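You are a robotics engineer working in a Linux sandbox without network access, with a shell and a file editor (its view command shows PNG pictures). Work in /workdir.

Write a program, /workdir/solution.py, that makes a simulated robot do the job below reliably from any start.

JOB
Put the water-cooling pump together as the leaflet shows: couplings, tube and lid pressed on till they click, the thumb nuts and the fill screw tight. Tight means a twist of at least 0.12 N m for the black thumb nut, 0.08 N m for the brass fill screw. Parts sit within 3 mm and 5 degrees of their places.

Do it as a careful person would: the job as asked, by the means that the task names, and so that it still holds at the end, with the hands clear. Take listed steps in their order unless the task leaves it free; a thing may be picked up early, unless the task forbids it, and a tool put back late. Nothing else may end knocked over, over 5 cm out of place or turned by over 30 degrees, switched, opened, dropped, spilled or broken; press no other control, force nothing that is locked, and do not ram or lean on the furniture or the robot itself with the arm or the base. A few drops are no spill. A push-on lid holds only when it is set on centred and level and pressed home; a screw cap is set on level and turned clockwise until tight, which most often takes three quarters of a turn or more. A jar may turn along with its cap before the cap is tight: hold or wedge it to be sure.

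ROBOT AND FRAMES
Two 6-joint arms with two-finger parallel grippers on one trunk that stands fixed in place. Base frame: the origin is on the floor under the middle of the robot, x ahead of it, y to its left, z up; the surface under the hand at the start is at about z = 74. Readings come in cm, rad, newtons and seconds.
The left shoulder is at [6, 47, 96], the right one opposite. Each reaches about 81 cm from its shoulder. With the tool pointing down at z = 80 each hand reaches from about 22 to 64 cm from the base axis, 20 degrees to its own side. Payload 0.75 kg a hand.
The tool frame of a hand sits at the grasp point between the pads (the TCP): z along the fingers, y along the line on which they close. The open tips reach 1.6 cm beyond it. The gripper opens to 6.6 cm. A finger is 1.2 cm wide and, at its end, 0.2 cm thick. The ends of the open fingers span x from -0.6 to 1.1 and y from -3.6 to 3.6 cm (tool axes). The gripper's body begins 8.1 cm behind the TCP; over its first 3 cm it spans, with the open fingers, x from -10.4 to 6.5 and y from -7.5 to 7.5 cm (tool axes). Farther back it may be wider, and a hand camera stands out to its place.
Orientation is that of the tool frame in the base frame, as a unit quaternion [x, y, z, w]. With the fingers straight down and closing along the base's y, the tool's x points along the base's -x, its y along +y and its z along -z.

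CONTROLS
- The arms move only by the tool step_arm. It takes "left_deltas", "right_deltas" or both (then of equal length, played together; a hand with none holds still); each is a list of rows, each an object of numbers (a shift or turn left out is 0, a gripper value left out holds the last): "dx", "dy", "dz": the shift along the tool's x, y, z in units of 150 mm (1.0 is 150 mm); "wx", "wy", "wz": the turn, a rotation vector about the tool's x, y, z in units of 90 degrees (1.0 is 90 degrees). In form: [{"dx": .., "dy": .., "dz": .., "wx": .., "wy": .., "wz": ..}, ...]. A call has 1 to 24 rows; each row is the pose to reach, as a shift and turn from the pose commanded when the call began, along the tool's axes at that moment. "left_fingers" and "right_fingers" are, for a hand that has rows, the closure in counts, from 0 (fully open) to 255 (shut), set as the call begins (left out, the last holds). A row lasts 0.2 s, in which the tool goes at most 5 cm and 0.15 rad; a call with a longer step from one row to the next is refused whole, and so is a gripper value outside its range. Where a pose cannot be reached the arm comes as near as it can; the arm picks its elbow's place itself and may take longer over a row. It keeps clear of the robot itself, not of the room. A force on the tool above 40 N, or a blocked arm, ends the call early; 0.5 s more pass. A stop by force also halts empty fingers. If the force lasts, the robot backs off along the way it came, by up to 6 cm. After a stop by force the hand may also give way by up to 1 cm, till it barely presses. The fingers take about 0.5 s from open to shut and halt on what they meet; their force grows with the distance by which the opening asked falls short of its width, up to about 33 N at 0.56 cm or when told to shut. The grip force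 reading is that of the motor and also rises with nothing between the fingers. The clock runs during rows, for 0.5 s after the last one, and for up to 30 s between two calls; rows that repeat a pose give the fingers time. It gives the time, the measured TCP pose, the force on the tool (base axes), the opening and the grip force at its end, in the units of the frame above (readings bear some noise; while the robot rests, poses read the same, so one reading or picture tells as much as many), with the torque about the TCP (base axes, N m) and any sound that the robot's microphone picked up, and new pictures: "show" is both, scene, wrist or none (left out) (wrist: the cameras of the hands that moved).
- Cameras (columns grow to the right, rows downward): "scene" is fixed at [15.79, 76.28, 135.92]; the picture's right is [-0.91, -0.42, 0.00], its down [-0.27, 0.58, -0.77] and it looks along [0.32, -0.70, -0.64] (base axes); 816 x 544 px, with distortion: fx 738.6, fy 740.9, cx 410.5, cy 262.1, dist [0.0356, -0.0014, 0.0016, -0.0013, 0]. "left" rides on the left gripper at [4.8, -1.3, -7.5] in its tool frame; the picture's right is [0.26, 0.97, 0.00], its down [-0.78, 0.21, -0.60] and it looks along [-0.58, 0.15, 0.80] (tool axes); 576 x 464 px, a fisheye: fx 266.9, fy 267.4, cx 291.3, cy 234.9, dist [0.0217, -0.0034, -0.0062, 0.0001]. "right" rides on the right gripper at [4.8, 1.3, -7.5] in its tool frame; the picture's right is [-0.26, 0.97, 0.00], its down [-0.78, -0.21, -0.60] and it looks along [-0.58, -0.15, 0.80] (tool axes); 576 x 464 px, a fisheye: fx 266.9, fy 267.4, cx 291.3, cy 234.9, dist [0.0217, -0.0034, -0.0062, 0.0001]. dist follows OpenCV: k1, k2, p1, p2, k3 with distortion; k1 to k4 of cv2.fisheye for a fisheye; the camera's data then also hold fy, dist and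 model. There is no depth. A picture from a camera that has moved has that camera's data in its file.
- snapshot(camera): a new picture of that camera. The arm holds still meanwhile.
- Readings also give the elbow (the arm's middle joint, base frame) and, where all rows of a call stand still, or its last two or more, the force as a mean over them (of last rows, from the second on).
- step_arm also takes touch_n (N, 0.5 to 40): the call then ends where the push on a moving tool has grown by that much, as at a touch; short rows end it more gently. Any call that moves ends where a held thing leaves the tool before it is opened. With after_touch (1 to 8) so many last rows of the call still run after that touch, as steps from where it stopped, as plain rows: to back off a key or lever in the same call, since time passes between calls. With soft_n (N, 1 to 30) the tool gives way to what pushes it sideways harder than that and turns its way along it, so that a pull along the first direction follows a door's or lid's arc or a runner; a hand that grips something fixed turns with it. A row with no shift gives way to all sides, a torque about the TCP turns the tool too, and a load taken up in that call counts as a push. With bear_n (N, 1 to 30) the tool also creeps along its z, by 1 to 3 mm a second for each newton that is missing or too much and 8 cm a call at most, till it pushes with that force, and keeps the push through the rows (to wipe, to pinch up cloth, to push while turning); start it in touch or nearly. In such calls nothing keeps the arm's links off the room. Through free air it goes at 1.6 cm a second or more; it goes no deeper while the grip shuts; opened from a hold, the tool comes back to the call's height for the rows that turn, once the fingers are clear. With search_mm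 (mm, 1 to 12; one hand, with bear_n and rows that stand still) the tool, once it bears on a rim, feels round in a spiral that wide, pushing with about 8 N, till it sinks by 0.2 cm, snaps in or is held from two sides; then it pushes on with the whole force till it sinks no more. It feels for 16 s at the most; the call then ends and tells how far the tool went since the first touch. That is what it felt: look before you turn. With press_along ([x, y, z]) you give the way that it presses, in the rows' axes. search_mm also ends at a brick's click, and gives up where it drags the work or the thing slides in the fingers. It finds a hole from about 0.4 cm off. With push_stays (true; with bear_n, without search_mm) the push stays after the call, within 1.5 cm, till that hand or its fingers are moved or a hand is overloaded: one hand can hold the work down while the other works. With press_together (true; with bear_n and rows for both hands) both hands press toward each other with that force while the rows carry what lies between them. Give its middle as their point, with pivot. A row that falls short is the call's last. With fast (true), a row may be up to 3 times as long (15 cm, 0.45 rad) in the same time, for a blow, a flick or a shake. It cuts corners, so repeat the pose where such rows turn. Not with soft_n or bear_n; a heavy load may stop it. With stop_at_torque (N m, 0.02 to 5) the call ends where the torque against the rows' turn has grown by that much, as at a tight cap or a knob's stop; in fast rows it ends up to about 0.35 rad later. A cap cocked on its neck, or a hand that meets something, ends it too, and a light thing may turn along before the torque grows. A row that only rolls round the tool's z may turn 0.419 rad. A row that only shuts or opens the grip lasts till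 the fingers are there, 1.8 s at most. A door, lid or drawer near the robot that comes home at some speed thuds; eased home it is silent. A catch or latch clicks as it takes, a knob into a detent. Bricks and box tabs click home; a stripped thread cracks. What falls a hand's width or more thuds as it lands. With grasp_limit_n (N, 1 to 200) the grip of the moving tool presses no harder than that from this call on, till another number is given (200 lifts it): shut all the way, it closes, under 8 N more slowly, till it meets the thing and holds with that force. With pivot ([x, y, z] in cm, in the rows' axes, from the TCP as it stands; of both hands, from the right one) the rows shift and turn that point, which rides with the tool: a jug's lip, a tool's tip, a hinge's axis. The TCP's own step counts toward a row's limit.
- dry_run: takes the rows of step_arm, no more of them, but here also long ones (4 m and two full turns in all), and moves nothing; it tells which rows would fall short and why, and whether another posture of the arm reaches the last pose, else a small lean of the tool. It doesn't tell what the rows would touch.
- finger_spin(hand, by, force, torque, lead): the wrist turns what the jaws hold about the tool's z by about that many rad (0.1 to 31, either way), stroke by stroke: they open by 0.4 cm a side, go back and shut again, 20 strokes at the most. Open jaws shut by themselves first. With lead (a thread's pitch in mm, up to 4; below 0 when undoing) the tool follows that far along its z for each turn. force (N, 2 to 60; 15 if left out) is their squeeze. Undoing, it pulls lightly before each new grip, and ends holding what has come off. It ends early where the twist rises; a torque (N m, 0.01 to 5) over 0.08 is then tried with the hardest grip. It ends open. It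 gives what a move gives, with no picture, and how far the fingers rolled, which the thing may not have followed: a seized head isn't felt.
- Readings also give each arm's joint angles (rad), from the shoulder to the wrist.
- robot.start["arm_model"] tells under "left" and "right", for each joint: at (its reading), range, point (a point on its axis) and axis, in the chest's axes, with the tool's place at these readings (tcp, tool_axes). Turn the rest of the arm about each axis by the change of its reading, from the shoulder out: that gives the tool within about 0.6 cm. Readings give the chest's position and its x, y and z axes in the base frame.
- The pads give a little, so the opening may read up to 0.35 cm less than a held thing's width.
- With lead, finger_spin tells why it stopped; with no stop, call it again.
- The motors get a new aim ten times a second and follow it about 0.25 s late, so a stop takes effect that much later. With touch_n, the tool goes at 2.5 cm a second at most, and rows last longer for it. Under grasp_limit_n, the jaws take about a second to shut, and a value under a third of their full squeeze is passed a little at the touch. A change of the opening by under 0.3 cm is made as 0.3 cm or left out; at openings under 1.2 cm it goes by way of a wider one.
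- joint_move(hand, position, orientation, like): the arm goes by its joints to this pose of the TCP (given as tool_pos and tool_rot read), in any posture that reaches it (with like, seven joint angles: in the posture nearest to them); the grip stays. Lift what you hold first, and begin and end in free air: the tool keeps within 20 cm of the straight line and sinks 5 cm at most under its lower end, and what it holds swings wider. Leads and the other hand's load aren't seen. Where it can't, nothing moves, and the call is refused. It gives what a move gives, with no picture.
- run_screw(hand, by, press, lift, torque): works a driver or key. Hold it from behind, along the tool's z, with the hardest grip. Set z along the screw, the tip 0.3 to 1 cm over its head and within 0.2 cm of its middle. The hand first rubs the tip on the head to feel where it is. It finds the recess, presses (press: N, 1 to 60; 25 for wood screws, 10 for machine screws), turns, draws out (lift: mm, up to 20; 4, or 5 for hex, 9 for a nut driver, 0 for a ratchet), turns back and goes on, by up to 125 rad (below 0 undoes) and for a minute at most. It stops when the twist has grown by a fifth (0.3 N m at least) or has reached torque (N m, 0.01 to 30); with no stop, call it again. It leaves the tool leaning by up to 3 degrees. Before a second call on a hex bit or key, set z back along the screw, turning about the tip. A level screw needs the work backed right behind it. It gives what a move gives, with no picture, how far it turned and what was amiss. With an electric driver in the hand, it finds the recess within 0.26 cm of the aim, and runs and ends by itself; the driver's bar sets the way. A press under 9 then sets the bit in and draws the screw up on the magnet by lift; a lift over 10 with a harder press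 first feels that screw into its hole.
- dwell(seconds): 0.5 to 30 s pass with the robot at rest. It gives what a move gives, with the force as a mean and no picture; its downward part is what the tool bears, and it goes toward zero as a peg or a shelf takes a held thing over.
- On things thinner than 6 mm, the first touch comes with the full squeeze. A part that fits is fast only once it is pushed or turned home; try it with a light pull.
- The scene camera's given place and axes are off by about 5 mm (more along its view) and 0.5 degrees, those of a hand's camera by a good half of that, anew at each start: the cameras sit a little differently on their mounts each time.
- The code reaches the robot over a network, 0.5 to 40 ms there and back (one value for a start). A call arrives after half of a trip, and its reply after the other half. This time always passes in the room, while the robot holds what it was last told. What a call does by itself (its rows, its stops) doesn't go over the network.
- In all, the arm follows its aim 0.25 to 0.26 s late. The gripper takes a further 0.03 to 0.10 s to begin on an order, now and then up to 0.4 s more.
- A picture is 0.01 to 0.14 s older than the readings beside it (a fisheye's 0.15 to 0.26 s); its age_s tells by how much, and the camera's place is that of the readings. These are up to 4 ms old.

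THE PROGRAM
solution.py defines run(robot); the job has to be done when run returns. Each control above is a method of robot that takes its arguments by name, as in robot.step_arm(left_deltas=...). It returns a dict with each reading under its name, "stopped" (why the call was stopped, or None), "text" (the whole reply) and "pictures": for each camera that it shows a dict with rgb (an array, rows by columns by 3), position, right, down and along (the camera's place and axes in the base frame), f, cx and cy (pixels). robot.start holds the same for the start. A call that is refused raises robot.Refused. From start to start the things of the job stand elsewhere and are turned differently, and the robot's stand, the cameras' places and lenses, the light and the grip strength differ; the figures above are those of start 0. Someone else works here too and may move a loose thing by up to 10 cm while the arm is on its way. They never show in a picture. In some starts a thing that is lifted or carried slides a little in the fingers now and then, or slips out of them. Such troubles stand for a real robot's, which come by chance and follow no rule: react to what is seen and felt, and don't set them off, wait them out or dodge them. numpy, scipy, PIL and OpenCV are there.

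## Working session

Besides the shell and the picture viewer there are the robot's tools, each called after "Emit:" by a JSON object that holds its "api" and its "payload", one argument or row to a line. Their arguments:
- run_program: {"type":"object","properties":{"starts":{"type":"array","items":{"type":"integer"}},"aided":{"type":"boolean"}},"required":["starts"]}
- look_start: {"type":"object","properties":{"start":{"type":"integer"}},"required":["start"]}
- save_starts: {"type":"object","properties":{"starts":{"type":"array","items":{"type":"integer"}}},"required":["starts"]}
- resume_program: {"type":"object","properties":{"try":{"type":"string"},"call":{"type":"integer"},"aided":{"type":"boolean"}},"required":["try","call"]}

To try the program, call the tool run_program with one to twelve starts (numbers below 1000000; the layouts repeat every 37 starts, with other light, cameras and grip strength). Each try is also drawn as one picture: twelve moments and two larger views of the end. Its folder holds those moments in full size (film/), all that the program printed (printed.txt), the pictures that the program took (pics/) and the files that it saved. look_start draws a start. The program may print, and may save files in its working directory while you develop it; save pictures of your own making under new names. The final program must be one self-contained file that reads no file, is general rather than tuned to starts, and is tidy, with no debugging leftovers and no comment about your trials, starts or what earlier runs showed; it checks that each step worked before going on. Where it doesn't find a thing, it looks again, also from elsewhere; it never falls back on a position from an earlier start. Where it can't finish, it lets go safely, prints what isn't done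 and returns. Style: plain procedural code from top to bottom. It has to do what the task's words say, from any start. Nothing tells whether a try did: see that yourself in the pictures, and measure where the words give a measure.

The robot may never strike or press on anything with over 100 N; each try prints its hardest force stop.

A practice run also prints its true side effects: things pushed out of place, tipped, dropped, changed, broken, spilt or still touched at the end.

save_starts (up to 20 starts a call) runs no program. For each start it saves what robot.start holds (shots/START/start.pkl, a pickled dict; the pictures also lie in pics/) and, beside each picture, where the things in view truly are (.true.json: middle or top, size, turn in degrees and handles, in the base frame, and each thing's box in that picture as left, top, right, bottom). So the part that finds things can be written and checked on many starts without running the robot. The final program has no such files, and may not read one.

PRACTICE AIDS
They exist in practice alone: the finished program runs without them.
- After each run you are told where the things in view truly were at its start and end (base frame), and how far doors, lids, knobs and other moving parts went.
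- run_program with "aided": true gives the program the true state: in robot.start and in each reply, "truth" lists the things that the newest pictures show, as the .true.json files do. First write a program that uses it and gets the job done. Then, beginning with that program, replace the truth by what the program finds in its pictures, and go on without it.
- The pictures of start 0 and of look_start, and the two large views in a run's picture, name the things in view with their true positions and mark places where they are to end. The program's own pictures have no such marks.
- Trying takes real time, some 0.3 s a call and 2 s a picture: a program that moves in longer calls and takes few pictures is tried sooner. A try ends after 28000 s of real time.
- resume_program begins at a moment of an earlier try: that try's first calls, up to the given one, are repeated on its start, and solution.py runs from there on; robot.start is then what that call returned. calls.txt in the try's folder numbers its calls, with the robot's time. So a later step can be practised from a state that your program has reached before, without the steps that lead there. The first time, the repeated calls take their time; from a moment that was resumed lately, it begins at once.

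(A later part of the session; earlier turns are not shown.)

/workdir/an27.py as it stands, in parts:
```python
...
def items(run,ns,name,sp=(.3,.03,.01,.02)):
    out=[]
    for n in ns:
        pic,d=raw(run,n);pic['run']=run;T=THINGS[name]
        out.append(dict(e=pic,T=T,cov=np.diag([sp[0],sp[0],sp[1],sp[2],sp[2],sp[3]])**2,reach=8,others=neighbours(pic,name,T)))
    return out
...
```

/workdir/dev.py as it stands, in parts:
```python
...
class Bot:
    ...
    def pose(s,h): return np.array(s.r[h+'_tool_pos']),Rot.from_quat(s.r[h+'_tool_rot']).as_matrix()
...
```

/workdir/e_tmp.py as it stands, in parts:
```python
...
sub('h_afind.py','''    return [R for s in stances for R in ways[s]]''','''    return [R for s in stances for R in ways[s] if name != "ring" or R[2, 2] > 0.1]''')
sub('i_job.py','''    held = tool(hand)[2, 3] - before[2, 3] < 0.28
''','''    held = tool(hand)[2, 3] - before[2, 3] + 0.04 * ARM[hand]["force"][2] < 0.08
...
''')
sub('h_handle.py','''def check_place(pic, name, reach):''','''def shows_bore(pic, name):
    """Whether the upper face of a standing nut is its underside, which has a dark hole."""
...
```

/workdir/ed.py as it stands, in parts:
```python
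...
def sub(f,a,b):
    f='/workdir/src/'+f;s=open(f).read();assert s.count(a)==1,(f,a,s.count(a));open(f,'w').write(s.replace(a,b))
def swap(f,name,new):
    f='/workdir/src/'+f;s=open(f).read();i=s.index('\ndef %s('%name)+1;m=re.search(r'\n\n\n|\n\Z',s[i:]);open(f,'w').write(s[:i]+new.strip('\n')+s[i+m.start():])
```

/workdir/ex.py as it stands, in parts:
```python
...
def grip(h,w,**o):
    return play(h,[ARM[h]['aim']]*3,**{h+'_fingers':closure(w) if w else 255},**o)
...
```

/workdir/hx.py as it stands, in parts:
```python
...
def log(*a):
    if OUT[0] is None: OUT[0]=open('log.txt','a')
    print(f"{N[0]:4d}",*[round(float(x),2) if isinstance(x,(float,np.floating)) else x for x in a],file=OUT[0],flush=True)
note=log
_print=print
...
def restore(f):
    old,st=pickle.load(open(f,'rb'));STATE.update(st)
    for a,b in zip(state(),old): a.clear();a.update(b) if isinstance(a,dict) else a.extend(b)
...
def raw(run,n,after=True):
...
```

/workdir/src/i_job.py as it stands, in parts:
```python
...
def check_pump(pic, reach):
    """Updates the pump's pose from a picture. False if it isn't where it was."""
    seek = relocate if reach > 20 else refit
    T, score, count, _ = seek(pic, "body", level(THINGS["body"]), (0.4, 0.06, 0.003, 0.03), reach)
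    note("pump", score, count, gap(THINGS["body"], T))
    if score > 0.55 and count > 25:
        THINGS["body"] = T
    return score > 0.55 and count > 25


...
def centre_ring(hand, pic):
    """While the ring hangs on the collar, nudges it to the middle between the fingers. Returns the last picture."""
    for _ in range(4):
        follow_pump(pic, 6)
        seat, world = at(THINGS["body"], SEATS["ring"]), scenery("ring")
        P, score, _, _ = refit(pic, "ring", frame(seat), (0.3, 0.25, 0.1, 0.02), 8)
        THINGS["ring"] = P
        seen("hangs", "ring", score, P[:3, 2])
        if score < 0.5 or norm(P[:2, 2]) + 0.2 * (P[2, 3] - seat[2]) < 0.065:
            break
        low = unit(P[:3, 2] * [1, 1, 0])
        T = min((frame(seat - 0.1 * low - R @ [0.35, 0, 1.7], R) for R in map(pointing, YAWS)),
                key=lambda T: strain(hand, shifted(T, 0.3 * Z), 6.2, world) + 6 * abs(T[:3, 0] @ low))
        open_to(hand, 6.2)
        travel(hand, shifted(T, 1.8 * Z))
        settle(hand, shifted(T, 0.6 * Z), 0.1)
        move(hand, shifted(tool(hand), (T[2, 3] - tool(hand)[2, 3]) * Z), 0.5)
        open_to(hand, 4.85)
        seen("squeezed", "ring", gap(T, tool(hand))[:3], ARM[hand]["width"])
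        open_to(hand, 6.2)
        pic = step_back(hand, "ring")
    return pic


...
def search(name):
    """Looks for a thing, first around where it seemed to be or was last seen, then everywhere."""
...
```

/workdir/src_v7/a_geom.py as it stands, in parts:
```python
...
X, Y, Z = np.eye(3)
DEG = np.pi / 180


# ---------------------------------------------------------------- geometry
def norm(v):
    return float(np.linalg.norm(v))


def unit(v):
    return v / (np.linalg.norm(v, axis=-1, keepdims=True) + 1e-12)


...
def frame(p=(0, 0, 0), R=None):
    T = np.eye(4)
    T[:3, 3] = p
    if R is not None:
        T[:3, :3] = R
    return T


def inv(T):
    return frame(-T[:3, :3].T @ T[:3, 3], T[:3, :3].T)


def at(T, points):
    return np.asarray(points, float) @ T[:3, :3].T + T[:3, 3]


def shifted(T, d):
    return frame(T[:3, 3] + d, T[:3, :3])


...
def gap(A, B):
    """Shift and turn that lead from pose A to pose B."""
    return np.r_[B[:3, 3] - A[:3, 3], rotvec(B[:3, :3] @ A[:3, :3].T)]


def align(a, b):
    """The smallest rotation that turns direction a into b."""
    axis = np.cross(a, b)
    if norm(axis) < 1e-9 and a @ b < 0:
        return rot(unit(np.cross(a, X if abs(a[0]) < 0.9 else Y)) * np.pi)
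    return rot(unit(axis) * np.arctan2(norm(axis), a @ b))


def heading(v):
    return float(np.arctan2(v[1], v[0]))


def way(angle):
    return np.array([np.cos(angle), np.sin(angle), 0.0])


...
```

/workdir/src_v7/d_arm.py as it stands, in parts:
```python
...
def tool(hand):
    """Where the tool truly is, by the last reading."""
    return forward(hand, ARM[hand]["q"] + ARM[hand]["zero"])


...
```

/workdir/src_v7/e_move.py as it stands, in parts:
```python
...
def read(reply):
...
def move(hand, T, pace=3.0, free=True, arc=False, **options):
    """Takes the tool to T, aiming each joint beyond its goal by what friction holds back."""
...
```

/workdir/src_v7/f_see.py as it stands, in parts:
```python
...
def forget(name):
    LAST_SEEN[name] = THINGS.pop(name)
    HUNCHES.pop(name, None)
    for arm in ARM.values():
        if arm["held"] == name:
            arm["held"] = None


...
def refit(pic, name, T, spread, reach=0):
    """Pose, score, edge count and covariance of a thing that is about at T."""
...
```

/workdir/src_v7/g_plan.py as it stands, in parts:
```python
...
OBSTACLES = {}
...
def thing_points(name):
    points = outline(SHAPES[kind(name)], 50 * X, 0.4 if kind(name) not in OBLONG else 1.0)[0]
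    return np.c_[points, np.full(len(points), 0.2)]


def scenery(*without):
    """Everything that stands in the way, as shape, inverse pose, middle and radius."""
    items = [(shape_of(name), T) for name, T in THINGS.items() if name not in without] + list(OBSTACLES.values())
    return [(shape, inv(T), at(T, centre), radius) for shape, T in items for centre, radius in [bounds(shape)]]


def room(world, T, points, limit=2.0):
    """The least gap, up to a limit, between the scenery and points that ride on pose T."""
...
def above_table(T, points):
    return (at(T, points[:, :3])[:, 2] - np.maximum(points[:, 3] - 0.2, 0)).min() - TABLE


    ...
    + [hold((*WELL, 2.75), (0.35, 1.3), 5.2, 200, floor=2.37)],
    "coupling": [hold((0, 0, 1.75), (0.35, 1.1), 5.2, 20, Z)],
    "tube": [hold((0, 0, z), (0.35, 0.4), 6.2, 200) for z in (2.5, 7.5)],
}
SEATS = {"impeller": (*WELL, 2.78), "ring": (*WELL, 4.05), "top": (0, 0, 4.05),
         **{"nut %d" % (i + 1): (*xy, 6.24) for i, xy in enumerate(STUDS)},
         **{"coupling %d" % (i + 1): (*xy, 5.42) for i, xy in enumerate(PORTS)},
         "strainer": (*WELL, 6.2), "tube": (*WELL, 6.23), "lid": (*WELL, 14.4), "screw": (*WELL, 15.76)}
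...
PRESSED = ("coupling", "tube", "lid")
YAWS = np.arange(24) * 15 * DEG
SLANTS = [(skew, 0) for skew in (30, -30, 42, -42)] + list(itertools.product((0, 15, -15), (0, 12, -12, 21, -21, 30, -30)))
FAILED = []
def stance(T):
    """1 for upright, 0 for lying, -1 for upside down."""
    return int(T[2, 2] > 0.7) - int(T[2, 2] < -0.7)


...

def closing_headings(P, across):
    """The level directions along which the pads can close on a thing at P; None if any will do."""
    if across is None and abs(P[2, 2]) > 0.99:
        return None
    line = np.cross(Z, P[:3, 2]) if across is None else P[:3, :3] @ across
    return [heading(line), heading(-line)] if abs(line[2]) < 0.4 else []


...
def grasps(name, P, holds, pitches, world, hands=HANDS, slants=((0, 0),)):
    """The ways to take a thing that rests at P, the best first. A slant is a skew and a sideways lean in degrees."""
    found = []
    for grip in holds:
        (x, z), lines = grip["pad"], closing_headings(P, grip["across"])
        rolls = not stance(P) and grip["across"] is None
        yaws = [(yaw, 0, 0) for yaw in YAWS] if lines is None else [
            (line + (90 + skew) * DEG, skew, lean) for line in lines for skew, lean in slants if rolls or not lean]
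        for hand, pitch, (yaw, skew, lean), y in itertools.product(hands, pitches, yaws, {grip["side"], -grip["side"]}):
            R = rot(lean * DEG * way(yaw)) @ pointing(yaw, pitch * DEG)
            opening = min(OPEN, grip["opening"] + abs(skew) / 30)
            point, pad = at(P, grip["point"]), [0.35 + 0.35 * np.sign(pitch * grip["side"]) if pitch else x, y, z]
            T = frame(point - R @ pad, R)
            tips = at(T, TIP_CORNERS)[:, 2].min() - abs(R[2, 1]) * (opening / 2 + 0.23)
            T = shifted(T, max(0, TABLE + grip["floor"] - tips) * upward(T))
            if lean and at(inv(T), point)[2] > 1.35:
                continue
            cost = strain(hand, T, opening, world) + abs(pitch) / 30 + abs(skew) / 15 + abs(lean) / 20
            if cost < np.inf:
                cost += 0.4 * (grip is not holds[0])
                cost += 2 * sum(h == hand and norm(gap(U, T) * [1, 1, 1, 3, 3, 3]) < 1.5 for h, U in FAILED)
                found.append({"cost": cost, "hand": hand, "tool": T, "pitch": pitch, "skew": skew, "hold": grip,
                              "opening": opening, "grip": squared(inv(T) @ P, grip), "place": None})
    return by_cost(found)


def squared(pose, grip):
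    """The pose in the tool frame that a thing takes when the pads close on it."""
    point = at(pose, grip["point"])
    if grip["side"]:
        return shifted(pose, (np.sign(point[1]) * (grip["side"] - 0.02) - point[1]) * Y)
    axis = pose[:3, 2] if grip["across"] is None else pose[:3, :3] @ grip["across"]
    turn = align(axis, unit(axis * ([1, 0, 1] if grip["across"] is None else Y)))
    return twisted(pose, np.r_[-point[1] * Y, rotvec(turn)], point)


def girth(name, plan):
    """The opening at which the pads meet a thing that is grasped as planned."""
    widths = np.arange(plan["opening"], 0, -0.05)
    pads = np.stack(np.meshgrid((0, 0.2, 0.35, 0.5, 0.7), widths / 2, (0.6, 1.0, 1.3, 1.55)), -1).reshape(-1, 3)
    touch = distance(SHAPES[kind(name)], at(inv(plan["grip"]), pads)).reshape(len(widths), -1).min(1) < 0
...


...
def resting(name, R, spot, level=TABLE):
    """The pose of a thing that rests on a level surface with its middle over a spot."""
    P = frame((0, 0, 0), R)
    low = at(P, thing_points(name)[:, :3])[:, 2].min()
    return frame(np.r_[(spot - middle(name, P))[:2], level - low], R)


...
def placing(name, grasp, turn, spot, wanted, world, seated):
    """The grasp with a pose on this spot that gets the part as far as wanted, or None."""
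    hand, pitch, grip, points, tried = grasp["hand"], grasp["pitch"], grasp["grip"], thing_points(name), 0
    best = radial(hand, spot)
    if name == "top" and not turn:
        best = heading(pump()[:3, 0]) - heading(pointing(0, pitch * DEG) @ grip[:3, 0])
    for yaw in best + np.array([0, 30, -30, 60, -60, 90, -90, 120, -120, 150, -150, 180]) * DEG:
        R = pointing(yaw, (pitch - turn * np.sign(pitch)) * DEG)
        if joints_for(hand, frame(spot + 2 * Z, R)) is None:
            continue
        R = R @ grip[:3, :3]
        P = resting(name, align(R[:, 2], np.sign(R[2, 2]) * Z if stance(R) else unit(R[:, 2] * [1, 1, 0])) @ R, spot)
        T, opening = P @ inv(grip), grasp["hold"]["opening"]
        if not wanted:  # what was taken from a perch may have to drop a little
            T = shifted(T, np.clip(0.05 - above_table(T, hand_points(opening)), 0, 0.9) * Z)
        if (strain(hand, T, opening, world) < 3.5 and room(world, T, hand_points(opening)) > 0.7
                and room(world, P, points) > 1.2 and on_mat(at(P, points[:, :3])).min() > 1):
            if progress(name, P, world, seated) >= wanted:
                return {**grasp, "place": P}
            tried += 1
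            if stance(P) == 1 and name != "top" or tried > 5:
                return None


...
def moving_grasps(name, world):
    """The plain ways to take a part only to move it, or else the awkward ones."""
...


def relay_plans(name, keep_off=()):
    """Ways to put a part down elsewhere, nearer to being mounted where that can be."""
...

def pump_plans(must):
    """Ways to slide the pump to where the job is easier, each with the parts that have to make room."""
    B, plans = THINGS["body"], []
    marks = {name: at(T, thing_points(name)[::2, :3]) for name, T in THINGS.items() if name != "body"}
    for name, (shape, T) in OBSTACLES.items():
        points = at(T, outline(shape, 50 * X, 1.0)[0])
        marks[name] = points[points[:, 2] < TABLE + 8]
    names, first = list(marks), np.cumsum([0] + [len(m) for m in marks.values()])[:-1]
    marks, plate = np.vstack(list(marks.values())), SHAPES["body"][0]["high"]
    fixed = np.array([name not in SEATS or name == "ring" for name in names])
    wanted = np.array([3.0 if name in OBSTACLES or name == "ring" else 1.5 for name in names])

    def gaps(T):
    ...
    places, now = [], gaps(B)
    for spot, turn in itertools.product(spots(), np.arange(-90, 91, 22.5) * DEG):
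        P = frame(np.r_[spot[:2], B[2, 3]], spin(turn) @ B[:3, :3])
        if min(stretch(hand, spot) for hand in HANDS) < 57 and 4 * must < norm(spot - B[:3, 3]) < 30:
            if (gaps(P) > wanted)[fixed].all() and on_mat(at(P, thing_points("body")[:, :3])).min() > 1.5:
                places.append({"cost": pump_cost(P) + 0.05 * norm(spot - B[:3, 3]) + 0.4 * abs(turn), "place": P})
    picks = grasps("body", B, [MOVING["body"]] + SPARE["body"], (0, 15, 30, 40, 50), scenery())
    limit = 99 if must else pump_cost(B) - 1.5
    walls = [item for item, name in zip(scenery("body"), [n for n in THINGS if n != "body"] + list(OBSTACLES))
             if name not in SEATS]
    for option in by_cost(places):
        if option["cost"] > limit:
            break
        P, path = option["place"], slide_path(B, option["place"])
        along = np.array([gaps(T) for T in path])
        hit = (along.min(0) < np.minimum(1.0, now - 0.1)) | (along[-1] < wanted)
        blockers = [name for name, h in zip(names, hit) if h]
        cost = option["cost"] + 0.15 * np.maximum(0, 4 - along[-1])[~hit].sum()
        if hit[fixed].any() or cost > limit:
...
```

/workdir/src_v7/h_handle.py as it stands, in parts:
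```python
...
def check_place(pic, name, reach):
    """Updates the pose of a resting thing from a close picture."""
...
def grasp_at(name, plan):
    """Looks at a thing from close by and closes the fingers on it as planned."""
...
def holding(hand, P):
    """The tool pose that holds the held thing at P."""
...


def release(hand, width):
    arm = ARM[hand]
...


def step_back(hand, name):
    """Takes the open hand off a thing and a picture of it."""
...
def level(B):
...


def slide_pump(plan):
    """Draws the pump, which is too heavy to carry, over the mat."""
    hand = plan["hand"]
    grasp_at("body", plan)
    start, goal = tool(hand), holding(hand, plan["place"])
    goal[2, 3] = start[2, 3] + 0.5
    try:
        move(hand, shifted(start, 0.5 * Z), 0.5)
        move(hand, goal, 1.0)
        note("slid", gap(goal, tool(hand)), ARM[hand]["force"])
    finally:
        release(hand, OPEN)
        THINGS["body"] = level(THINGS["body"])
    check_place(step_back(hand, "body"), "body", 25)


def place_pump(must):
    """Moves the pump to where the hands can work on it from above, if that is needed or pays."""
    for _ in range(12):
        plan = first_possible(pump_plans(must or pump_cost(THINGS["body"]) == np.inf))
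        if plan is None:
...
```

View /workdir/v/a.png

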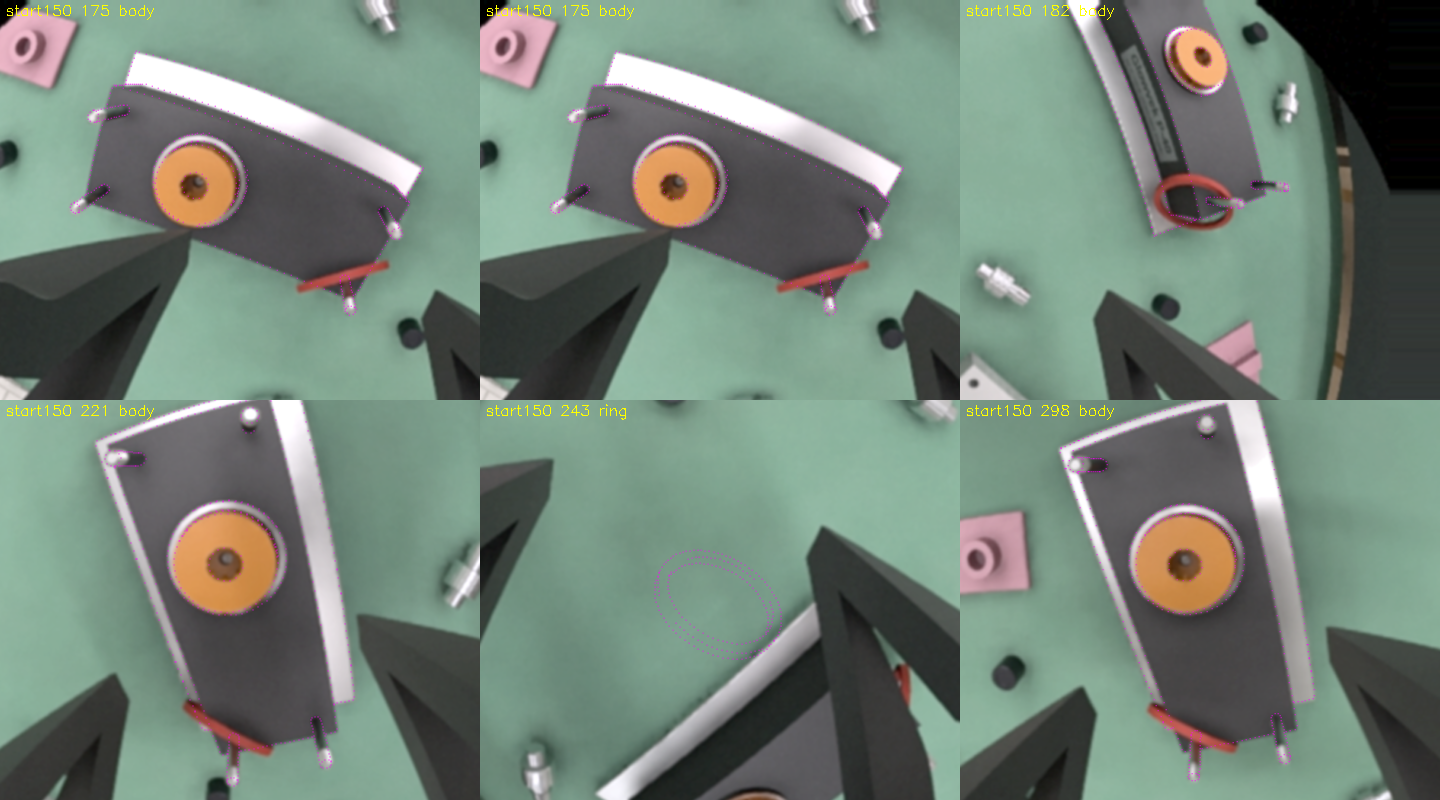

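```bash
cd /workdir && awk '$1>=170 && $1<=215' runs/051_start151/log.txt | cut -c1-170; echo; awk '$1>=150 && $1<=330' runs/051_start154/log.txt | grep -v " grip \| pump " | cut -c1-170
```

```text
 170 grip ring 0.83 [ 0.03 -0.02 -0.09  0.01  0.02  0.01] 0.34
 170 pump 0.89 392 [ 0.02 -0.01  0.02  0.    0.    0.  ]
 170 lined ring [0.05 0.04 1.05] TRUE [-0.02  0.08  0.95] tilt 1 yaw -172 ERR [-0.08 -0.03 -0.09] right
 172 released ring [ 0.  0. -0.] 
 176 pump 0.87 649 [ 0.   -0.02 -0.   -0.   -0.    0.  ]
 176 hangs ring [ 0.04  0.05 -0.  ] 0.97 [-0.02 -0.    1.  ] TRUE [-0.02  0.08 -0.05] tilt 0 yaw -172 ERR [-0.07 -0.02 -0.05] right
 176 pump 0.87 657 [ 0. -0.  0. -0.  0.  0.]
 176 left ring [ 0.04  0.05 -0.  ] 0.96 0.97 [-0.02 -0.    1.  ] TRUE [-0.02  0.08 -0.05] tilt 0 yaw -172 ERR [-0.07 -0.02 -0.05] right
 176 ===== top t 361.7 cpu 37.0
 177 relay top left [54.42 11.74 78.05] 0 0 [51. 28. 74.]
 184 check top 0.87 382 [ 0.01  0.    0.1  -0.   -0.   -0.  ]
 190 PRINT top: the fingers do not get down to the top
 192 ===== top t 398.1 cpu 37.39
 198 pump 0.78 647 [-0.01  0.    0.01  0.   -0.   -0.  ]
 198 left impeller [ 0.02 -0.14 -0.02] 0.91 0.91 [-0.03 -0.02  1.  ] TRUE [-0.04 -0.02  0.02] tilt 0 yaw -268 ERR [-0.14 -0.04  0.04] right
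 200 pump 0.84 528 [ 0.01  0.03 -0.01  0.    0.   -0.  ]
 200 hangs ring [0.04 0.06 0.03] 0.94 [-0.01  0.    1.  ] TRUE [-0.02  0.08 -0.05] tilt 0 yaw -172 ERR [-0.06  0.03 -0.08] right
 200 pump 0.87 529 [-0.    0.    0.01  0.   -0.    0.  ]
 200 left ring [0.03 0.07 0.03] 0.93 0.95 [-0.01  0.    1.  ] TRUE [-0.02  0.08 -0.05] tilt 0 yaw -172 ERR [-0.05  0.03 -0.08] right
 201 relay top left [54.51 11.91 78.15] 0 0 [51. 28. 74.]
 208 check top 1.0 256 [-0.01 -0.02 -0.01 -0.    0.    0.  ]

 150 lined top [0.16 0.21 3.45] TRUE [0.12 0.07 3.35] tilt 1 yaw 0 ERR [-0.04  0.14 -0.1 ] left
 154 lined top [-0.04 -0.01  2.99] TRUE [-0.03 -0.1   2.95] tilt 0 yaw 0 ERR [ 0.02  0.08 -0.04] left
 155 sunk top [-0.03  0.03  2.03] 
 156 sunk top [-0.01  0.05  0.36] 
 161 lined top [-0.12 -0.17  2.97] TRUE [-0.17 -0.26  2.75] tilt 1 yaw 0 ERR [-0.05  0.1  -0.22] left
 165 lined top [0.01 0.02 3.14] TRUE [-0.03 -0.1   3.05] tilt 0 yaw 0 ERR [-0.04  0.11 -0.08] left
 166 sunk top [-0.04  0.02  1.88] 
 167 sunk top [0.09 0.13 0.42] 
 172 lined top [-0.15  0.09  3.25] TRUE [-0.22 -0.04  3.15] tilt 0 yaw 0 ERR [-0.07  0.13 -0.1 ] left
 176 lined top [-0.14 -0.08  3.2 ] TRUE [-0.15 -0.17  3.15] tilt 0 yaw 0 ERR [-0.01  0.09 -0.05] left
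 179 lined top [-0.1  -0.03  3.12] TRUE [-0.15 -0.17  3.05] tilt 0 yaw 0 ERR [-0.05  0.14 -0.07] left
 180 sunk top [-0.02  0.07  1.8 ] 
 181 sunk top [0.04 0.08 0.3 ] 
 186 lined top [ 0.08 -0.03  3.17] TRUE [ 0.07 -0.12  2.85] tilt 2 yaw 0 ERR [-0.01  0.1  -0.32] left
 187 sunk top [-0.01  0.05  1.83] 
 188 sunk top [0.03 0.12 0.33] 
 193 lined top [0.   0.07 3.07] TRUE [0.   0.   2.85] tilt 1 yaw 0 ERR [-0.01  0.07 -0.22] left
 194 sunk top [0.   0.07 1.9 ] 
 195 sunk top [0.07 0.11 0.39] 
 199 lined top [-0.06 -0.12  3.06] TRUE [-0.03 -0.1   2.75] tilt 2 yaw 0 ERR [ 0.03 -0.02 -0.31] left
 200 sunk top [-0.06  0.01  2.03] 
 201 sunk top [-0.04  0.05  0.23] 
 206 lined top [-0.25 -0.11  3.1 ] TRUE [-0.24 -0.14  3.05] tilt 0 yaw 0 ERR [ 0.    0.03 -0.05] left
 210 lined top [-0.2   0.21  3.23] TRUE [-0.17  0.15  3.15] tilt 1 yaw 0 ERR [ 0.03  0.06 -0.08] left
 214 lined top [-0.27  0.07  3.24] TRUE [-0.29  0.08  3.15] tilt 0 yaw 0 ERR [-0.03 -0.   -0.09] left
 218 lined top [-0.06  0.12  3.29] TRUE [-0.07  0.12  3.15] tilt 1 yaw 0 ERR [-0.02 -0.   -0.14] left
 219 sunk top [-0.05 -0.03  1.97] 
 220 sunk top [-0.02  0.01  0.27] 
 225 lined top [0.22 0.   3.19] TRUE [0.22 0.04 2.95] tilt 1 yaw 0 ERR [-0.01 -0.04 -0.24] left
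 226 sunk top [0.44 0.31 2.93] 
 234 down top [ 0.3   0.05  0.2  -0.   -0.01 -0.01]
 240 check top 0.88 329 [-0.01  0.07  0.14 -0.    0.   -0.  ]
 240 PRINT top: the top does not go in
 242 ===== top t 423.6 cpu 42.86
 245 left impeller [ 0.05  0.03 -0.06] 0.92 0.93 [-0.02  0.01  1.  ] TRUE [ 0.03 -0.04  0.02] tilt 0 yaw 144 ERR [-0.07  0.03  0.08] left
 247 hangs ring [-0.09  0.07  0.16] 0.9 [-0.01  0.06  1.  ] TRUE [-0.14  0.11 -0.05] tilt 4 yaw -75 ERR [-0.   -0.06 -0.21] left
 257 squeezed ring [-0.09  0.07  0.16] [-0.14 -0.02 -0.04] 4.87 TRUE [ 0.15  0.03 -0.05] tilt 0 yaw -77 ERR [ 0.02  0.25 -0.21] left
 263 hangs ring [ 0.09 -0.02 -0.01] 0.95 [-0.01  0.01  1.  ] TRUE [ 0.15  0.03 -0.05] tilt 0 yaw -77 ERR [ 0.07  0.05 -0.04] left
 263 left ring [ 0.1  -0.02 -0.02] 0.95 0.96 [-0.01  0.    1.  ] TRUE [ 0.15  0.03 -0.05] tilt 0 yaw -77 ERR [ 0.06  0.04 -0.03] left
 264 bring top left [25.32  6.34 76.3 ]
 268 check top 0.92 409 [-0.04 -0.06 -0.01  0.    0.   -0.  ]
 271 took top 5.58 5.6
 273 rival 0.71 0.72 [-0.01 -0.01 -0.04  0.    0.   -0.  ]
 278 rival 0.72 0.72 [-0.02 -0.02 -0.04  0.   -0.   -0.01]
 280 rival 0.67 0.67 [-0.01 -0.02 -0.04  0.    0.   -0.01]
 285 rival 0.69 0.69 [-0.01 -0.02 -0.04  0.    0.   -0.01]
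 285 lined top [ 0.06 -0.09  3.1 ] TRUE [ 0.17 -0.15  3.05] tilt 1 yaw 0 ERR [ 0.09  0.05 -0.08] left
 289 rival 0.69 0.68 [-0.01 -0.02 -0.04  0.    0.   -0.01]
 289 lined top [0.09 0.07 3.25] TRUE [ 0.1  -0.03  3.15] tilt 1 yaw 0 ERR [-0.02  0.1  -0.1 ] left
 291 rival 0.68 0.69 [-0.01 -0.02 -0.04  0.    0.   -0.01]
 291 lined top [0.02 0.02 3.23] TRUE [ 0.1  -0.03  3.15] tilt 0 yaw 0 ERR [ 0.05  0.05 -0.11] left
 292 sunk top [-0.02  0.08  2.  ] 
 293 sunk top [0.04 0.14 0.04] 
 295 released top [ 0. -0. -0.] 
 300 left top [ 0.06  0.03 -0.06] 0.83 0.83 [0.01 0.   1.  ] TRUE [ 0.03  0.1  -0.05] tilt 0 yaw 0 ERR [-0.03 -0.07  0.02] left
 300 ===== nut 1 t 510.5 cpu 51.03
 301 relay nut 1 right [ 46.43 -27.39  76.05] 0 0 [27.  8. 74.]
 306 check nut 1 0.95 59 [-0.05 -0.03  0.04 -0.   -0.    0.  ]
 310 took nut 1 1.46 1.55
 318 down nut 1 [ 0.11  0.13  0.25  0.   -0.   -0.  ]
 325 check nut 1 0.93 61 [ 0.01 -0.03 -0.03  0.   -0.    0.02]
 326 bring nut 1 left [27.17  7.83 75.97]
```

```bash
cd /workdir && awk '$1>=44 && $1<=200' runs/051_start179/log.txt | grep -v "^  44" | cut -c1-170; echo; awk '$1>=1030 && $1<=1090' runs/051_start179/log.txt | cut -c1-170
```

```text
  45 pump left 15 [33.  2. 74.] ['impeller', 'nut 1', 'coupling 2'] 6.57
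  46 relay impeller left [41.39  2.72 76.7 ] 0 0 [45. 22. 74.]
  51 check impeller 0.97 113 [ 0.11  0.    0.   -0.   -0.    0.  ]
  57 took impeller 3.23 3.4
  59 grip impeller 0.96 [ 0.07  0.03 -0.03 -0.   -0.01 -0.  ] 3.23
  62 grip impeller 0.99 [ 0.06  0.03 -0.02 -0.   -0.01 -0.  ] 3.23
  64 down impeller [-0.05  0.14  0.01  0.    0.   -0.  ]
  71 check impeller 0.97 114 [-0.04  0.01  0.01 -0.   -0.    0.  ]
  72 pump left 15 [33.  2. 74.] ['nut 1', 'coupling 2'] 5.77
  73 relay nut 1 left [38.99 -3.52 76.1 ] 20 0 [35. 18. 74.]
  76 check nut 1 0.92 69 [ 0.17 -0.07  0.07  0.   -0.   -0.01]
  82 took nut 1 1.48 1.55
  84 grip nut 1 0.98 [-0.05  0.04 -0.11  0.01  0.03 -0.  ] 1.48
  87 grip nut 1 0.98 [-0.05  0.04 -0.12  0.01  0.02 -0.  ] 1.48
  89 down nut 1 [-0.07 -0.12  0.15  0.01  0.03  0.  ]
  96 check nut 1 0.89 68 [ 0.05 -0.07  0.05  0.   -0.    0.  ]
  97 pump left 15 [33.  2. 74.] ['coupling 2'] 4.97
  98 relay coupling 2 left [32.27  1.88 75.61] -34 0 [45. 34. 74.]
 101 flipped 0.44
 101 check coupling 2 0.68 103 [ 0.12 -0.23 -0.   -0.01 -0.01 -0.02]
 105 took coupling 2 1.67 1.7
 107 grip coupling 2 0.74 [ 0.18  0.04 -0.04 -0.    0.03 -0.  ] 1.67
 112 grip coupling 2 0.79 [ 0.19  0.03 -0.05 -0.    0.01 -0.01] 1.67
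 114 down coupling 2 [ 0.14 -0.2   0.14 -0.01  0.01  0.  ]
 121 flipped 0.52
 121 check coupling 2 0.69 156 [-0.13  0.29  0.19  0.    0.   -0.04]
 122 pump left 15 [33.  2. 74.] [] 4.17
 126 check body 0.89 697 [ 0.07  0.17  0.    0.   -0.    0.01]
 131 took body 5.59 5.55
 134   > ['stopped in row 7 (left hand): the held thing left the tool; the commanded pose is now the measured one']
 136 PRINT impeller: stopped in row 7 (left hand): the held thing left the tool; the commanded pose is now the measured one
 138 ===== impeller t 277.9 cpu 45.43
 139 pump right 0 [31.  4. 74.] [] 2.6
 145 check body 0.1 601 [ 0.34  1.31 -0.   -0.   -0.    0.2 ]
 145 PRINT impeller: the body is not where it was
 147 ===== impeller t 301.5 cpu 47.23
 155 seen body 0.73 [44.2   2.9  77.22] [ 0. -0.  1.]
 155 seen body 0.57 [44.17  2.91 77.25] [0.01 0.   1.  ]
 156 pump left 0 [31.    0.   73.51] [] 3.21
 162 check body 0.72 644 [-0.03  0.02  0.24  0.    0.    0.01]
 168 took body 5.59 5.6
 171 slid [ 0.1   0.62 -0.77  0.02 -0.   -0.  ] [ 2.2 -1.2 -9. ]
 178 check body 0.92 677 [ 0.2   0.93 -0.06  0.01 -0.   -0.12]
 179 bring impeller left [45.19 21.99 77.36]
 183 check impeller 1.0 114 [ 0.03 -0.01 -0.01  0.   -0.    0.  ]
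 187 took impeller 3.25 3.4
 189 grip impeller 0.96 [ 0.    0.03 -0.03 -0.   -0.   -0.  ] 3.25
 194 grip impeller 0.92 [-0.02  0.03 -0.03 -0.   -0.01 -0.  ] 3.25
 194 pump 0.89 491 [-0.01 -0.01  0.01 -0.    0.    0.  ]
 196 grip impeller 0.92 [-0.02  0.03 -0.04 -0.   -0.01 -0.  ] 3.25
 196 pump 0.85 489 [-0.02  0.02  0.02  0.    0.   -0.  ]
 196 lined impeller [ 0.14 -0.08  2.14] TRUE [ 0.1  -0.16  2.12] tilt 0 yaw 88 ERR [-0.02  0.08 -0.02] left
 198 grip impeller 0.95 [-0.01  0.03 -0.05 -0.   -0.01 -0.  ] 3.25
 198 pump 0.85 451 [ 0.01 -0.02 -0.    0.   -0.    0.  ]
 198 lined impeller [-0.05  0.02  0.76] TRUE [-0.04  0.02  0.72] tilt 1 yaw 88 ERR [ 0.01  0.01 -0.04] left
 199 sunk impeller [ 0.05 -0.05  0.06] 

1033 took screw 2.02 2.1
1035 grip screw 1.0 [-0.12  0.02 -0.51  0.   -0.03 -0.12] 2.02
1039 grip screw 0.98 [-0.11  0.02 -0.52  0.   -0.03 -0.12] 2.02
1041 down screw [ 0.23 -0.04  0.09  0.   -0.01 -0.  ]
1048 check screw 0.85 61 [ 0.   -0.04  0.01  0.   -0.    0.08]
1048 PRINT screw: the hand can't take the screw to its seat
1050 ===== screw t 1739.6 cpu 71.73
1051 bring screw right [ 51.33 -35.97  76.76]
1053 check screw 0.85 60 [-0.02  0.01 -0.   -0.   -0.   -0.02]
1058 took screw 2.02 2.1
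1060 grip screw 0.97 [-0.15  0.02 -0.03  0.   -0.03  0.02] 2.02
1066 grip screw 0.94 [-0.12  0.02 -0.07  0.   -0.02  0.02] 2.02
1066 pump 0.59 580 [ 0.01  0.03 -0.02 -0.   -0.   -0.  ]
1068 grip screw 0.91 [-0.14  0.03 -0.06  0.   -0.04  0.02] 2.02
1068 pump 0.65 587 [-0.14  0.11  0.02  0.   -0.    0.  ]
1068 lined screw [-0.13 -0.21  1.09] TRUE [0.07 0.06 0.74] tilt 0 yaw -233 ERR [ 0.    0.34 -0.35] right
1072 grip screw 0.94 [-0.15  0.02 -0.06  0.   -0.05  0.02] 2.02
1072 pump 0.62 582 [ 0.   -0.11 -0.02 -0.    0.   -0.  ]
1072 lined screw [-0.03 -0.14  1.17] TRUE [-0.02  0.05  0.84] tilt 1 yaw -233 ERR [ 0.12  0.16 -0.32] right
1076 grip screw 0.92 [-0.14  0.02 -0.07  0.   -0.05  0.02] 2.02
1076 pump 0.61 582 [-0.06  0.06 -0.    0.   -0.   -0.  ]
1076 lined screw [-0.06 -0.2   1.14] TRUE [-0.02  0.05  0.74] tilt 1 yaw -233 ERR [ 0.14  0.21 -0.4 ] right
1080 grip screw 0.95 [-0.14  0.03 -0.07 -0.   -0.05  0.02] 2.02
1080 pump 0.6 582 [ 0.05 -0.03  0.01  0.   -0.   -0.  ]
1080 lined screw [-0.05 -0.17  1.13] TRUE [0.07 0.06 0.74] tilt 1 yaw -233 ERR [ 0.05  0.26 -0.39] right
1081 sunk screw [ 0.07 -0.2   1.07] 
1083 pulled [-0.29 -0.06  0.14] [-0.1 -2.7 -2.1]
1084 threaded screw [-0.07 -0.19  1.02] True 
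1086 released screw [ 0. -0.  0.] 
```

```bash
cd /workdir && cat > t26.py <<'E'
from hx import *
import hx,glob,re
hx.note=lambda *a:None
P=lambda *a:hx._print(*a,flush=True)
allsc=[];cases=[]
for d in sorted(glob.glob('runs/04[89]_start*')+glob.glob('runs/051_start*')):
    L=open(d+'/log.txt').read().split('\n');k=0
    for i,l in enumerate(L):
        m=re.match(r'\s*(\d+) pump (\d\S+) (\d+) \[',l)
        if m:
            allsc.append(float(m[2]))
            nxt=L[i+1]
            if float(m[2])<.76 and ' lined ' in nxt and 'ERR' in nxt and k<4: k+=1;cases.append((d[5:],int(m[1]),float(m[2]),nxt))
P(len(allsc),np.percentile(allsc,[.5,2,5,25,50]))
for run,n,sc,l in cases[:40]:
    pic,d=raw(run,n);B=THINGS['body'];name=d['held']
    T,s,c,_=refit(pic,'body',level(B),(0.4,0.3,0.012,0.03),6)
    seat=np.array(SEATS[name]);R=d['tool'][:3,:3]
    change=R.T@(at(B,seat)-at(T,seat))
    err=np.array(re.search(r'ERR \[(.*?)\]',l)[1].split(),float)
    P(run,n,name,d['hand'],sc,round(s,2),'err',err,'->',err+change)
E
timeout 550 python t26.py; grep -h " hangs " runs/051_start154/log.txt runs/051_start180/log.txt runs/051_start182/log.txt | cut -c1-150; grep -h " hangs " runs/04[89]*/log.txt runs/05[01]*/log.txt | sed 's/.*hangs ring//' | awk '{print}' | grep -v "tilt 0 " | cut -c1-120
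```

```text
2430 [0.63 0.68 0.71 0.78 0.82]
048_start15 846 nut 4 right 0.75 0.75 err [-0.04  0.04 -0.13] -> [-0.03  0.06 -0.12]
048_start19 936 strainer left 0.74 0.74 err [-0.21 -0.05 -0.13] -> [-0.22 -0.05 -0.1 ]
049_start1 896 tube left 0.71 0.73 err [-0.18  0.19 -0.24] -> [-0.2   0.19 -0.21]
049_start1 969 lid left 0.73 0.73 err [-0.12  0.09 -0.11] -> [-0.16  0.05 -0.12]
049_start10 388 nut 2 left 0.74 0.75 err [-0.01  0.1   0.03] -> [-0.03  0.14  0.03]
049_start10 392 nut 2 left 0.75 0.75 err [0.02 0.06 0.03] -> [ 0.08  0.08 -0.  ]
049_start10 396 nut 2 left 0.74 0.75 err [-0.02  0.04 -0.05] -> [-0.05  0.03 -0.06]
049_start10 400 nut 2 left 0.74 0.75 err [0.02 0.03 0.02] -> [0.02 0.04 0.01]
049_start12 978 strainer left 0.7 0.75 err [ 0.12  0.05 -0.14] -> [ 0.17  0.03 -0.15]
049_start12 981 strainer left 0.74 0.76 err [ 0.02  0.1  -0.08] -> [-0.17  0.13 -0.06]
049_start16 459 nut 2 right 0.66 0.67 err [-0.06  0.09 -0.18] -> [-0.06  0.09 -0.2 ]
049_start16 463 nut 2 right 0.67 0.68 err [-0.06  0.04 -0.17] -> [-0.07  0.03 -0.16]
049_start16 467 nut 2 right 0.67 0.67 err [-0.06  0.05 -0.15] -> [-0.06  0.04 -0.15]
049_start16 788 nut 4 right 0.75 0.75 err [-0.02 -0.04 -0.09] -> [-0.01 -0.06 -0.11]
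049_start25 1103 strainer left 0.73 0.76 err [-0.03 -0.05 -0.12] -> [-0.08 -0.03 -0.18]
049_start27 887 strainer right 0.75 0.77 err [-0.04  0.02 -0.14] -> [-0.05  0.01 -0.1 ]
049_start8 1580 strainer right 0.73 0.74 err [ 0.01 -0.01 -0.02] -> [ 0.02 -0.05 -0.02]
051_start148 623 nut 4 left 0.73 0.77 err [-0.04  0.03 -0.  ] -> [-0.05  0.02 -0.04]
051_start148 938 strainer left 0.71 0.72 err [ 0.01 -0.01 -0.16] -> [-0.01 -0.   -0.19]
051_start148 1072 lid left 0.71 0.71 err [-0.   -0.02 -0.02] -> [-0.02  0.03 -0.05]
051_start148 1076 lid left 0.74 0.74 err [ 0.05 -0.02 -0.03] -> [ 0.04 -0.01 -0.06]
051_start152 910 strainer right 0.69 0.71 err [-0.1  -0.02 -0.01] -> [-0.12 -0.02 -0.04]
051_start152 914 strainer right 0.69 0.7 err [-0.09 -0.01  0.03] -> [-0.08  0.01  0.02]
051_start152 918 strainer right 0.68 0.69 err [-0.05 -0.03 -0.02] -> [-0.07 -0.03 -0.04]
051_start152 974 tube left 0.7 0.71 err [ 0.   -0.06 -0.18] -> [-0.02 -0.05 -0.14]
051_start154 501 nut 2 left 0.7 0.79 err [-0.22 -0.02  0.01] -> [-0.22 -0.02  0.06]
051_start154 834 nut 4 left 0.75 0.79 err [-0.2  -0.03 -0.03] -> [-0.22 -0.05  0.03]
051_start155 966 strainer left 0.73 0.75 err [-0.16 -0.01  0.02] -> [-0.18 -0.   -0.02]
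051_start157 911 coupling 2 left 0.73 0.82 err [-0.03  0.04 -0.06] -> [-0.05  0.05  0.01]
051_start157 977 strainer left 0.73 0.74 err [ 0.04 -0.03 -0.08] -> [ 0.04 -0.02 -0.04]
051_start157 981 strainer left 0.72 0.74 err [ 0.02  0.03 -0.12] -> [-0.03  0.05 -0.09]
051_start157 984 strainer left 0.71 0.74 err [-0.02 -0.03 -0.17] -> [-0.02 -0.04 -0.14]
051_start159 1333 tube left 0.74 0.77 err [ 0.08  0.02 -0.04] -> [ 0.05  0.01 -0.03]
051_start159 1375 lid left 0.74 0.73 err [-0.03  0.09 -0.05] -> [-0.07  0.06 -0.06]
051_start159 1386 lid left 0.75 0.76 err [ 0.05 -0.02 -0.11] -> [ 0.01 -0.01 -0.11]
051_start179 650 nut 4 right 0.73 0.75 err [-0.06 -0.02 -0.1 ] -> [-0.06 -0.04 -0.07]
051_start179 824 coupling 1 right 0.73 0.8 err [ 0.07  0.06 -0.39] -> [ 0.06  0.05 -0.23]
051_start179 911 strainer right 0.71 0.75 err [ 0.1  -0.05 -0.31] -> [ 0.09 -0.05 -0.16]
051_start179 971 tube right 0.73 0.83 err [ 0.14 -0.09 -0.42] -> [ 0.17 -0.06 -0.09]
051_start180 166 ring left 0.75 0.84 err [-0.05  0.03 -0.3 ] -> [-0.07  0.05 -0.1 ]
 128 hangs ring [-0.25 -0.05  0.19] 0.9 [-0.  0.  1.] TRUE [-0.29 -0.06 -0.05] tilt 5 yaw -72 ERR [-0.04  0.01 -0.24] left
 247 hangs ring [-0.09  0.07  0.16] 0.9 [-0.01  0.06  1.  ] TRUE [-0.14  0.11 -0.05] tilt 4 yaw -75 ERR [-0.   -0.06 -0.21] left
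 263 hangs ring [ 0.09 -0.02 -0.01] 0.95 [-0.01  0.01  1.  ] TRUE [ 0.15  0.03 -0.05] tilt 0 yaw -77 ERR [ 0.07  0.05 -0.04] left
 185 hangs ring [ 0.01 -0.02  0.04] 0.9 [ 0.08 -0.02  1.  ] TRUE [-0.1  -0.07 -0.05] tilt 0 yaw -72 ERR [-0.12  0.04 -0.1 ] left
 199 hangs ring [-0.03  0.05  0.13] 0.99 [ 0.02 -0.01  1.  ] TRUE [-0.1   0.03 -0.05] tilt 0 yaw -71 ERR [-0.06  0.04 -0.18] left
 186 hangs ring [ 0.1  -0.01  0.19] 0.98 [-0.05  0.01  1.  ] TRUE [ 0.2  -0.04 -0.15] tilt 4 yaw 294 ERR [ 0.09  0.07 -0.34] left
 202 hangs ring [-0.05  0.01 -0.01] 0.92 [-0.   -0.01  1.  ] TRUE [ 0.    0.06 -0.05] tilt 0 yaw 294 ERR [-0.07 -0.04 -0.04] left
 [0.09 0.19 0.14] 0.96 [-0.04  0.04  1.  ] TRUE [ 0.03  0.15 -0.05] tilt 5 yaw -101 ERR [-0.06  0.05 -0.19] left
 [0.12 0.14 0.18] 0.82 [ 0.05 -0.04  1.  ] TRUE [ 0.03  0.1  -0.15] tilt 5 yaw -62 ERR [-0.1   0.02 -0.33] left
 [-0.36 -0.01  0.23] 0.82 [0.05 0.08 1.  ] TRUE [-0.34 -0.13 -0.05] tilt 6 yaw 288 ERR [-0.13  0.   -0.28] left
 [-0.06  0.07  0.17] 0.92 [0.06 0.   1.  ] TRUE [-0.04 -0.01 -0.15] tilt 4 yaw 288 ERR [ 0.08  0.02 -0.32] left
 [-0.25 -0.05  0.19] 0.9 [-0.  0.  1.] TRUE [-0.29 -0.06 -0.05] tilt 5 yaw -72 ERR [-0.04  0.01 -0.24] left
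 [-0.09  0.07  0.16] 0.9 [-0.01  0.06  1.  ] TRUE [-0.14  0.11 -0.05] tilt 4 yaw -75 ERR [-0.   -0.06 -0.21] left
 [ 0.1  -0.01  0.19] 0.98 [-0.05  0.01  1.  ] TRUE [ 0.2  -0.04 -0.15] tilt 4 yaw 294 ERR [ 0.09  0.07 -0.34] left
```

```bash
cd /workdir && python - <<'E'
from ed import *
swap('g_plan.py','hold','''
def hold(point, pad, opening, squeeze, across=None, along=Z, side=0.0, floor=0.08):
    """A way to hold a part: the grip point, its place on the pads (tool x, z), the opening before and the force.

    The pads close across a flat part, or on any side of a round one whose axis runs along. They do so to one side
    of the point where that is given, and their tips stay above a floor.
    """
    return {"point": point, "pad": pad, "opening": opening, "squeeze": squeeze, "across": across, "along": along,
            "side": side, "floor": floor}
''')
sub('g_plan.py','''    "coupling": [hold((0, 0, 1.75), (0.35, 1.1), 5.2, 20, Z)],
''','''    "ring": [hold(2.27 * way(yaw) + 0.19 * Z, (0.35, 1.3), 1.2, 8, along=way(yaw + 90 * DEG)) for yaw in YAWS[::2]],
    "coupling": [hold((0, 0, 1.75), (0.35, 1.1), 5.2, 20, Z)],
''')
sub('g_plan.py','''YAWS = np.arange(24) * 15 * DEG
''','')
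sub('a_geom.py','''DEG = np.pi / 180
''','''DEG = np.pi / 180
YAWS = np.arange(24) * 15 * DEG
''')
swap('g_plan.py','closing_headings','''
def closing_headings(P, grip):
    """The level directions along which the pads can close on a thing at P; None if any will do."""
    axis = P[:3, :3] @ grip["along"]
    if grip["across"] is None and abs(axis[2]) > 0.99:
        return None
    line = np.cross(Z, axis) if grip["across"] is None else P[:3, :3] @ grip["across"]
    return [heading(line), heading(-line)] if abs(line[2]) < 0.4 else []
''')
sub('g_plan.py','closing_headings(P, grip["across"])','closing_headings(P, grip)')
sub('g_plan.py','''    axis = pose[:3, 2] if grip["across"] is None else pose[:3, :3] @ grip["across"]
''','''    axis = pose[:3, :3] @ (grip["along"] if grip["across"] is None else grip["across"])
''')
sub('g_plan.py','''    low = at(P, thing_points(name)[:, :3])[:, 2].min()
''','''    low = min(0, at(P, thing_points(name)[:, :3])[:, 2].min())
''')
sub('g_plan.py','''        P = resting(name, align(R[:, 2], np.sign(R[2, 2]) * Z if stance(R) else unit(R[:, 2] * [1, 1, 0])) @ R, spot)
''','''        axis = np.sign(R[2, 2]) * Z if stance(R) else unit(R[:, 2] * [1, 1, 0])
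        if name == "ring":  # it falls flat by itself
            axis = Z if wanted else R[:, 2]
        P = resting(name, align(R[:, 2], axis) @ R, spot)
''')
sub('g_plan.py','''def pump_plans(must):''','''def riders():
    """The loose parts that lie or hang on the pump, with their poses on it."""
    body = scenery(*(name for name in THINGS if name != "body"))[:1]
    return {name: inv(THINGS["body"]) @ T for name, T in THINGS.items() if name in SEATS
            and room(body, T, thing_points(name)) < 0.2 < above_table(T, thing_points(name))}


def pump_plans(must):''')
sub('g_plan.py','''    B, plans = THINGS["body"], []
    marks = {name: at(T, thing_points(name)[::2, :3]) for name, T in THINGS.items() if name != "body"}
''','''    B, aboard, plans = THINGS["body"], ["body", *riders()], []
    marks = {name: at(T, thing_points(name)[::2, :3]) for name, T in THINGS.items() if name not in aboard}
''')
sub('g_plan.py','''    walls = [item for item, name in zip(scenery("body"), [n for n in THINGS if n != "body"] + list(OBSTACLES))
             if name not in SEATS]
''','''    walls = scenery("body", *SEATS)
''')
swap('h_handle.py','slide_pump','''
def slide_pump(plan):
    """Draws the pump, which is too heavy to carry, over the mat."""
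    hand, aboard = plan["hand"], riders()
    grasp_at("body", plan)
    start, goal = tool(hand), holding(hand, plan["place"])
    goal[2, 3] = start[2, 3] + 0.5
    try:
        move(hand, shifted(start, 0.5 * Z), 0.5)
        move(hand, goal, 1.0)
        note("slid", gap(goal, tool(hand)), ARM[hand]["force"])
    except Mishap:
        forget("body")
        raise
    finally:
        release(hand, OPEN)
    THINGS["body"] = level(THINGS["body"])
    check_place(step_back(hand, "body"), "body", 25)
    THINGS.update({name: THINGS["body"] @ local for name, local in aboard.items()})
''')
sub('i_job.py','''    note("pump", score, count, gap(THINGS["body"], T))
''','''    if 0.45 < score < 0.77:
        looser = refit(pic, "body", level(T), (0.4, 0.3, 0.012, 0.03), 6)
        T, score, count, _ = looser if looser[1] > score + 0.06 else (T, score, count, None)
    note("pump", score, count, gap(THINGS["body"], T))
''')
sub('i_job.py','''        if score < 0.5 or norm(P[:2, 2]) + 0.2 * (P[2, 3] - seat[2]) < 0.065:
            break
        low = unit(P[:3, 2] * [1, 1, 0])
''','''        off = P[:3, 3] - seat
        if score < 0.5 or norm(P[:2, 2]) + 0.1 * norm(off[:2]) + 0.3 * off[2] < 0.075:
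            break
        low = unit((P[:3, 2] + 0.15 * off) * [1, 1, 0])
''')
E
cat > t20.py <<'E'
from hx import *
import hx,glob
P=lambda *a:hx._print(*a,flush=True)
hx.note=lambda *a:None
restore(glob.glob('runs/051_start150/ck/165_*')[0])
ax=unit(np.array([.58,.67,.46]));THINGS['ring']=frame(np.array([35.17,10.55,76.97])-.185*ax,align(Z,ax))
name='ring';world=scenery();P(riders().keys())
t=time.time()
L=moving_grasps(name,world);P(len(L),time.time()-t)
for g in L[:8]: P(g['hand'],g['pitch'],g['skew'],round(g['cost'],2),g['tool'][:3,3],g['tool'][:3,2],at(THINGS[name],g['hold']['point']),girth(name,g))
for p in itertools.islice(relay_plans(name),4): P(p['hand'],p['pitch'],p['place'][:3,3],p['place'][:3,2],time.time()-t)
E
python t20.py
```

```text
dict_keys(['ring'])
82 3.4149961471557617
left 0 30 4.31 [34.29 10.17 80.18] [ 0. -0. -1.] [33.96 10.29 78.88] 0.4500000000000064
left 0 -30 4.47 [34.97  9.18 80.25] [ 0. -0. -1.] [34.82  9.5  78.95] 0.4000000000000066
left 0 30 4.5 [33.64 10.41 80.18] [-0.  0. -1.] [33.96 10.29 78.88] 0.4000000000000066
left 0 -30 4.75 [34.68  9.82 80.25] [-0.  0. -1.] [34.82  9.5  78.95] 0.4500000000000064
left -20 -30 5.01 [35.14  8.79 80.05] [-0.14  0.31 -0.94] [34.82  9.5  78.95] 0.4000000000000066
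left 20 -30 5.12 [34.78  9.6  80.29] [ 0.14 -0.31 -0.94] [34.82  9.5  78.95] 0.4500000000000064
left -20 30 5.16 [34.69 10.03 79.98] [-0.32  0.12 -0.94] [33.96 10.29 78.88] 0.4500000000000064
left 0 42 5.22 [34.31 10.24 80.18] [ 0. -0. -1.] [33.96 10.29 78.88] 0.40000000000000746
left 0 [40.91 21.85 76.34] [0.46 0.83 0.31] 7.776336431503296
left 0 [56.98 33.83 76.34] [0.13 0.94 0.31] 7.788116693496704
left 0 [58.98 33.83 76.34] [0.12 0.94 0.31] 7.79773736000061
```

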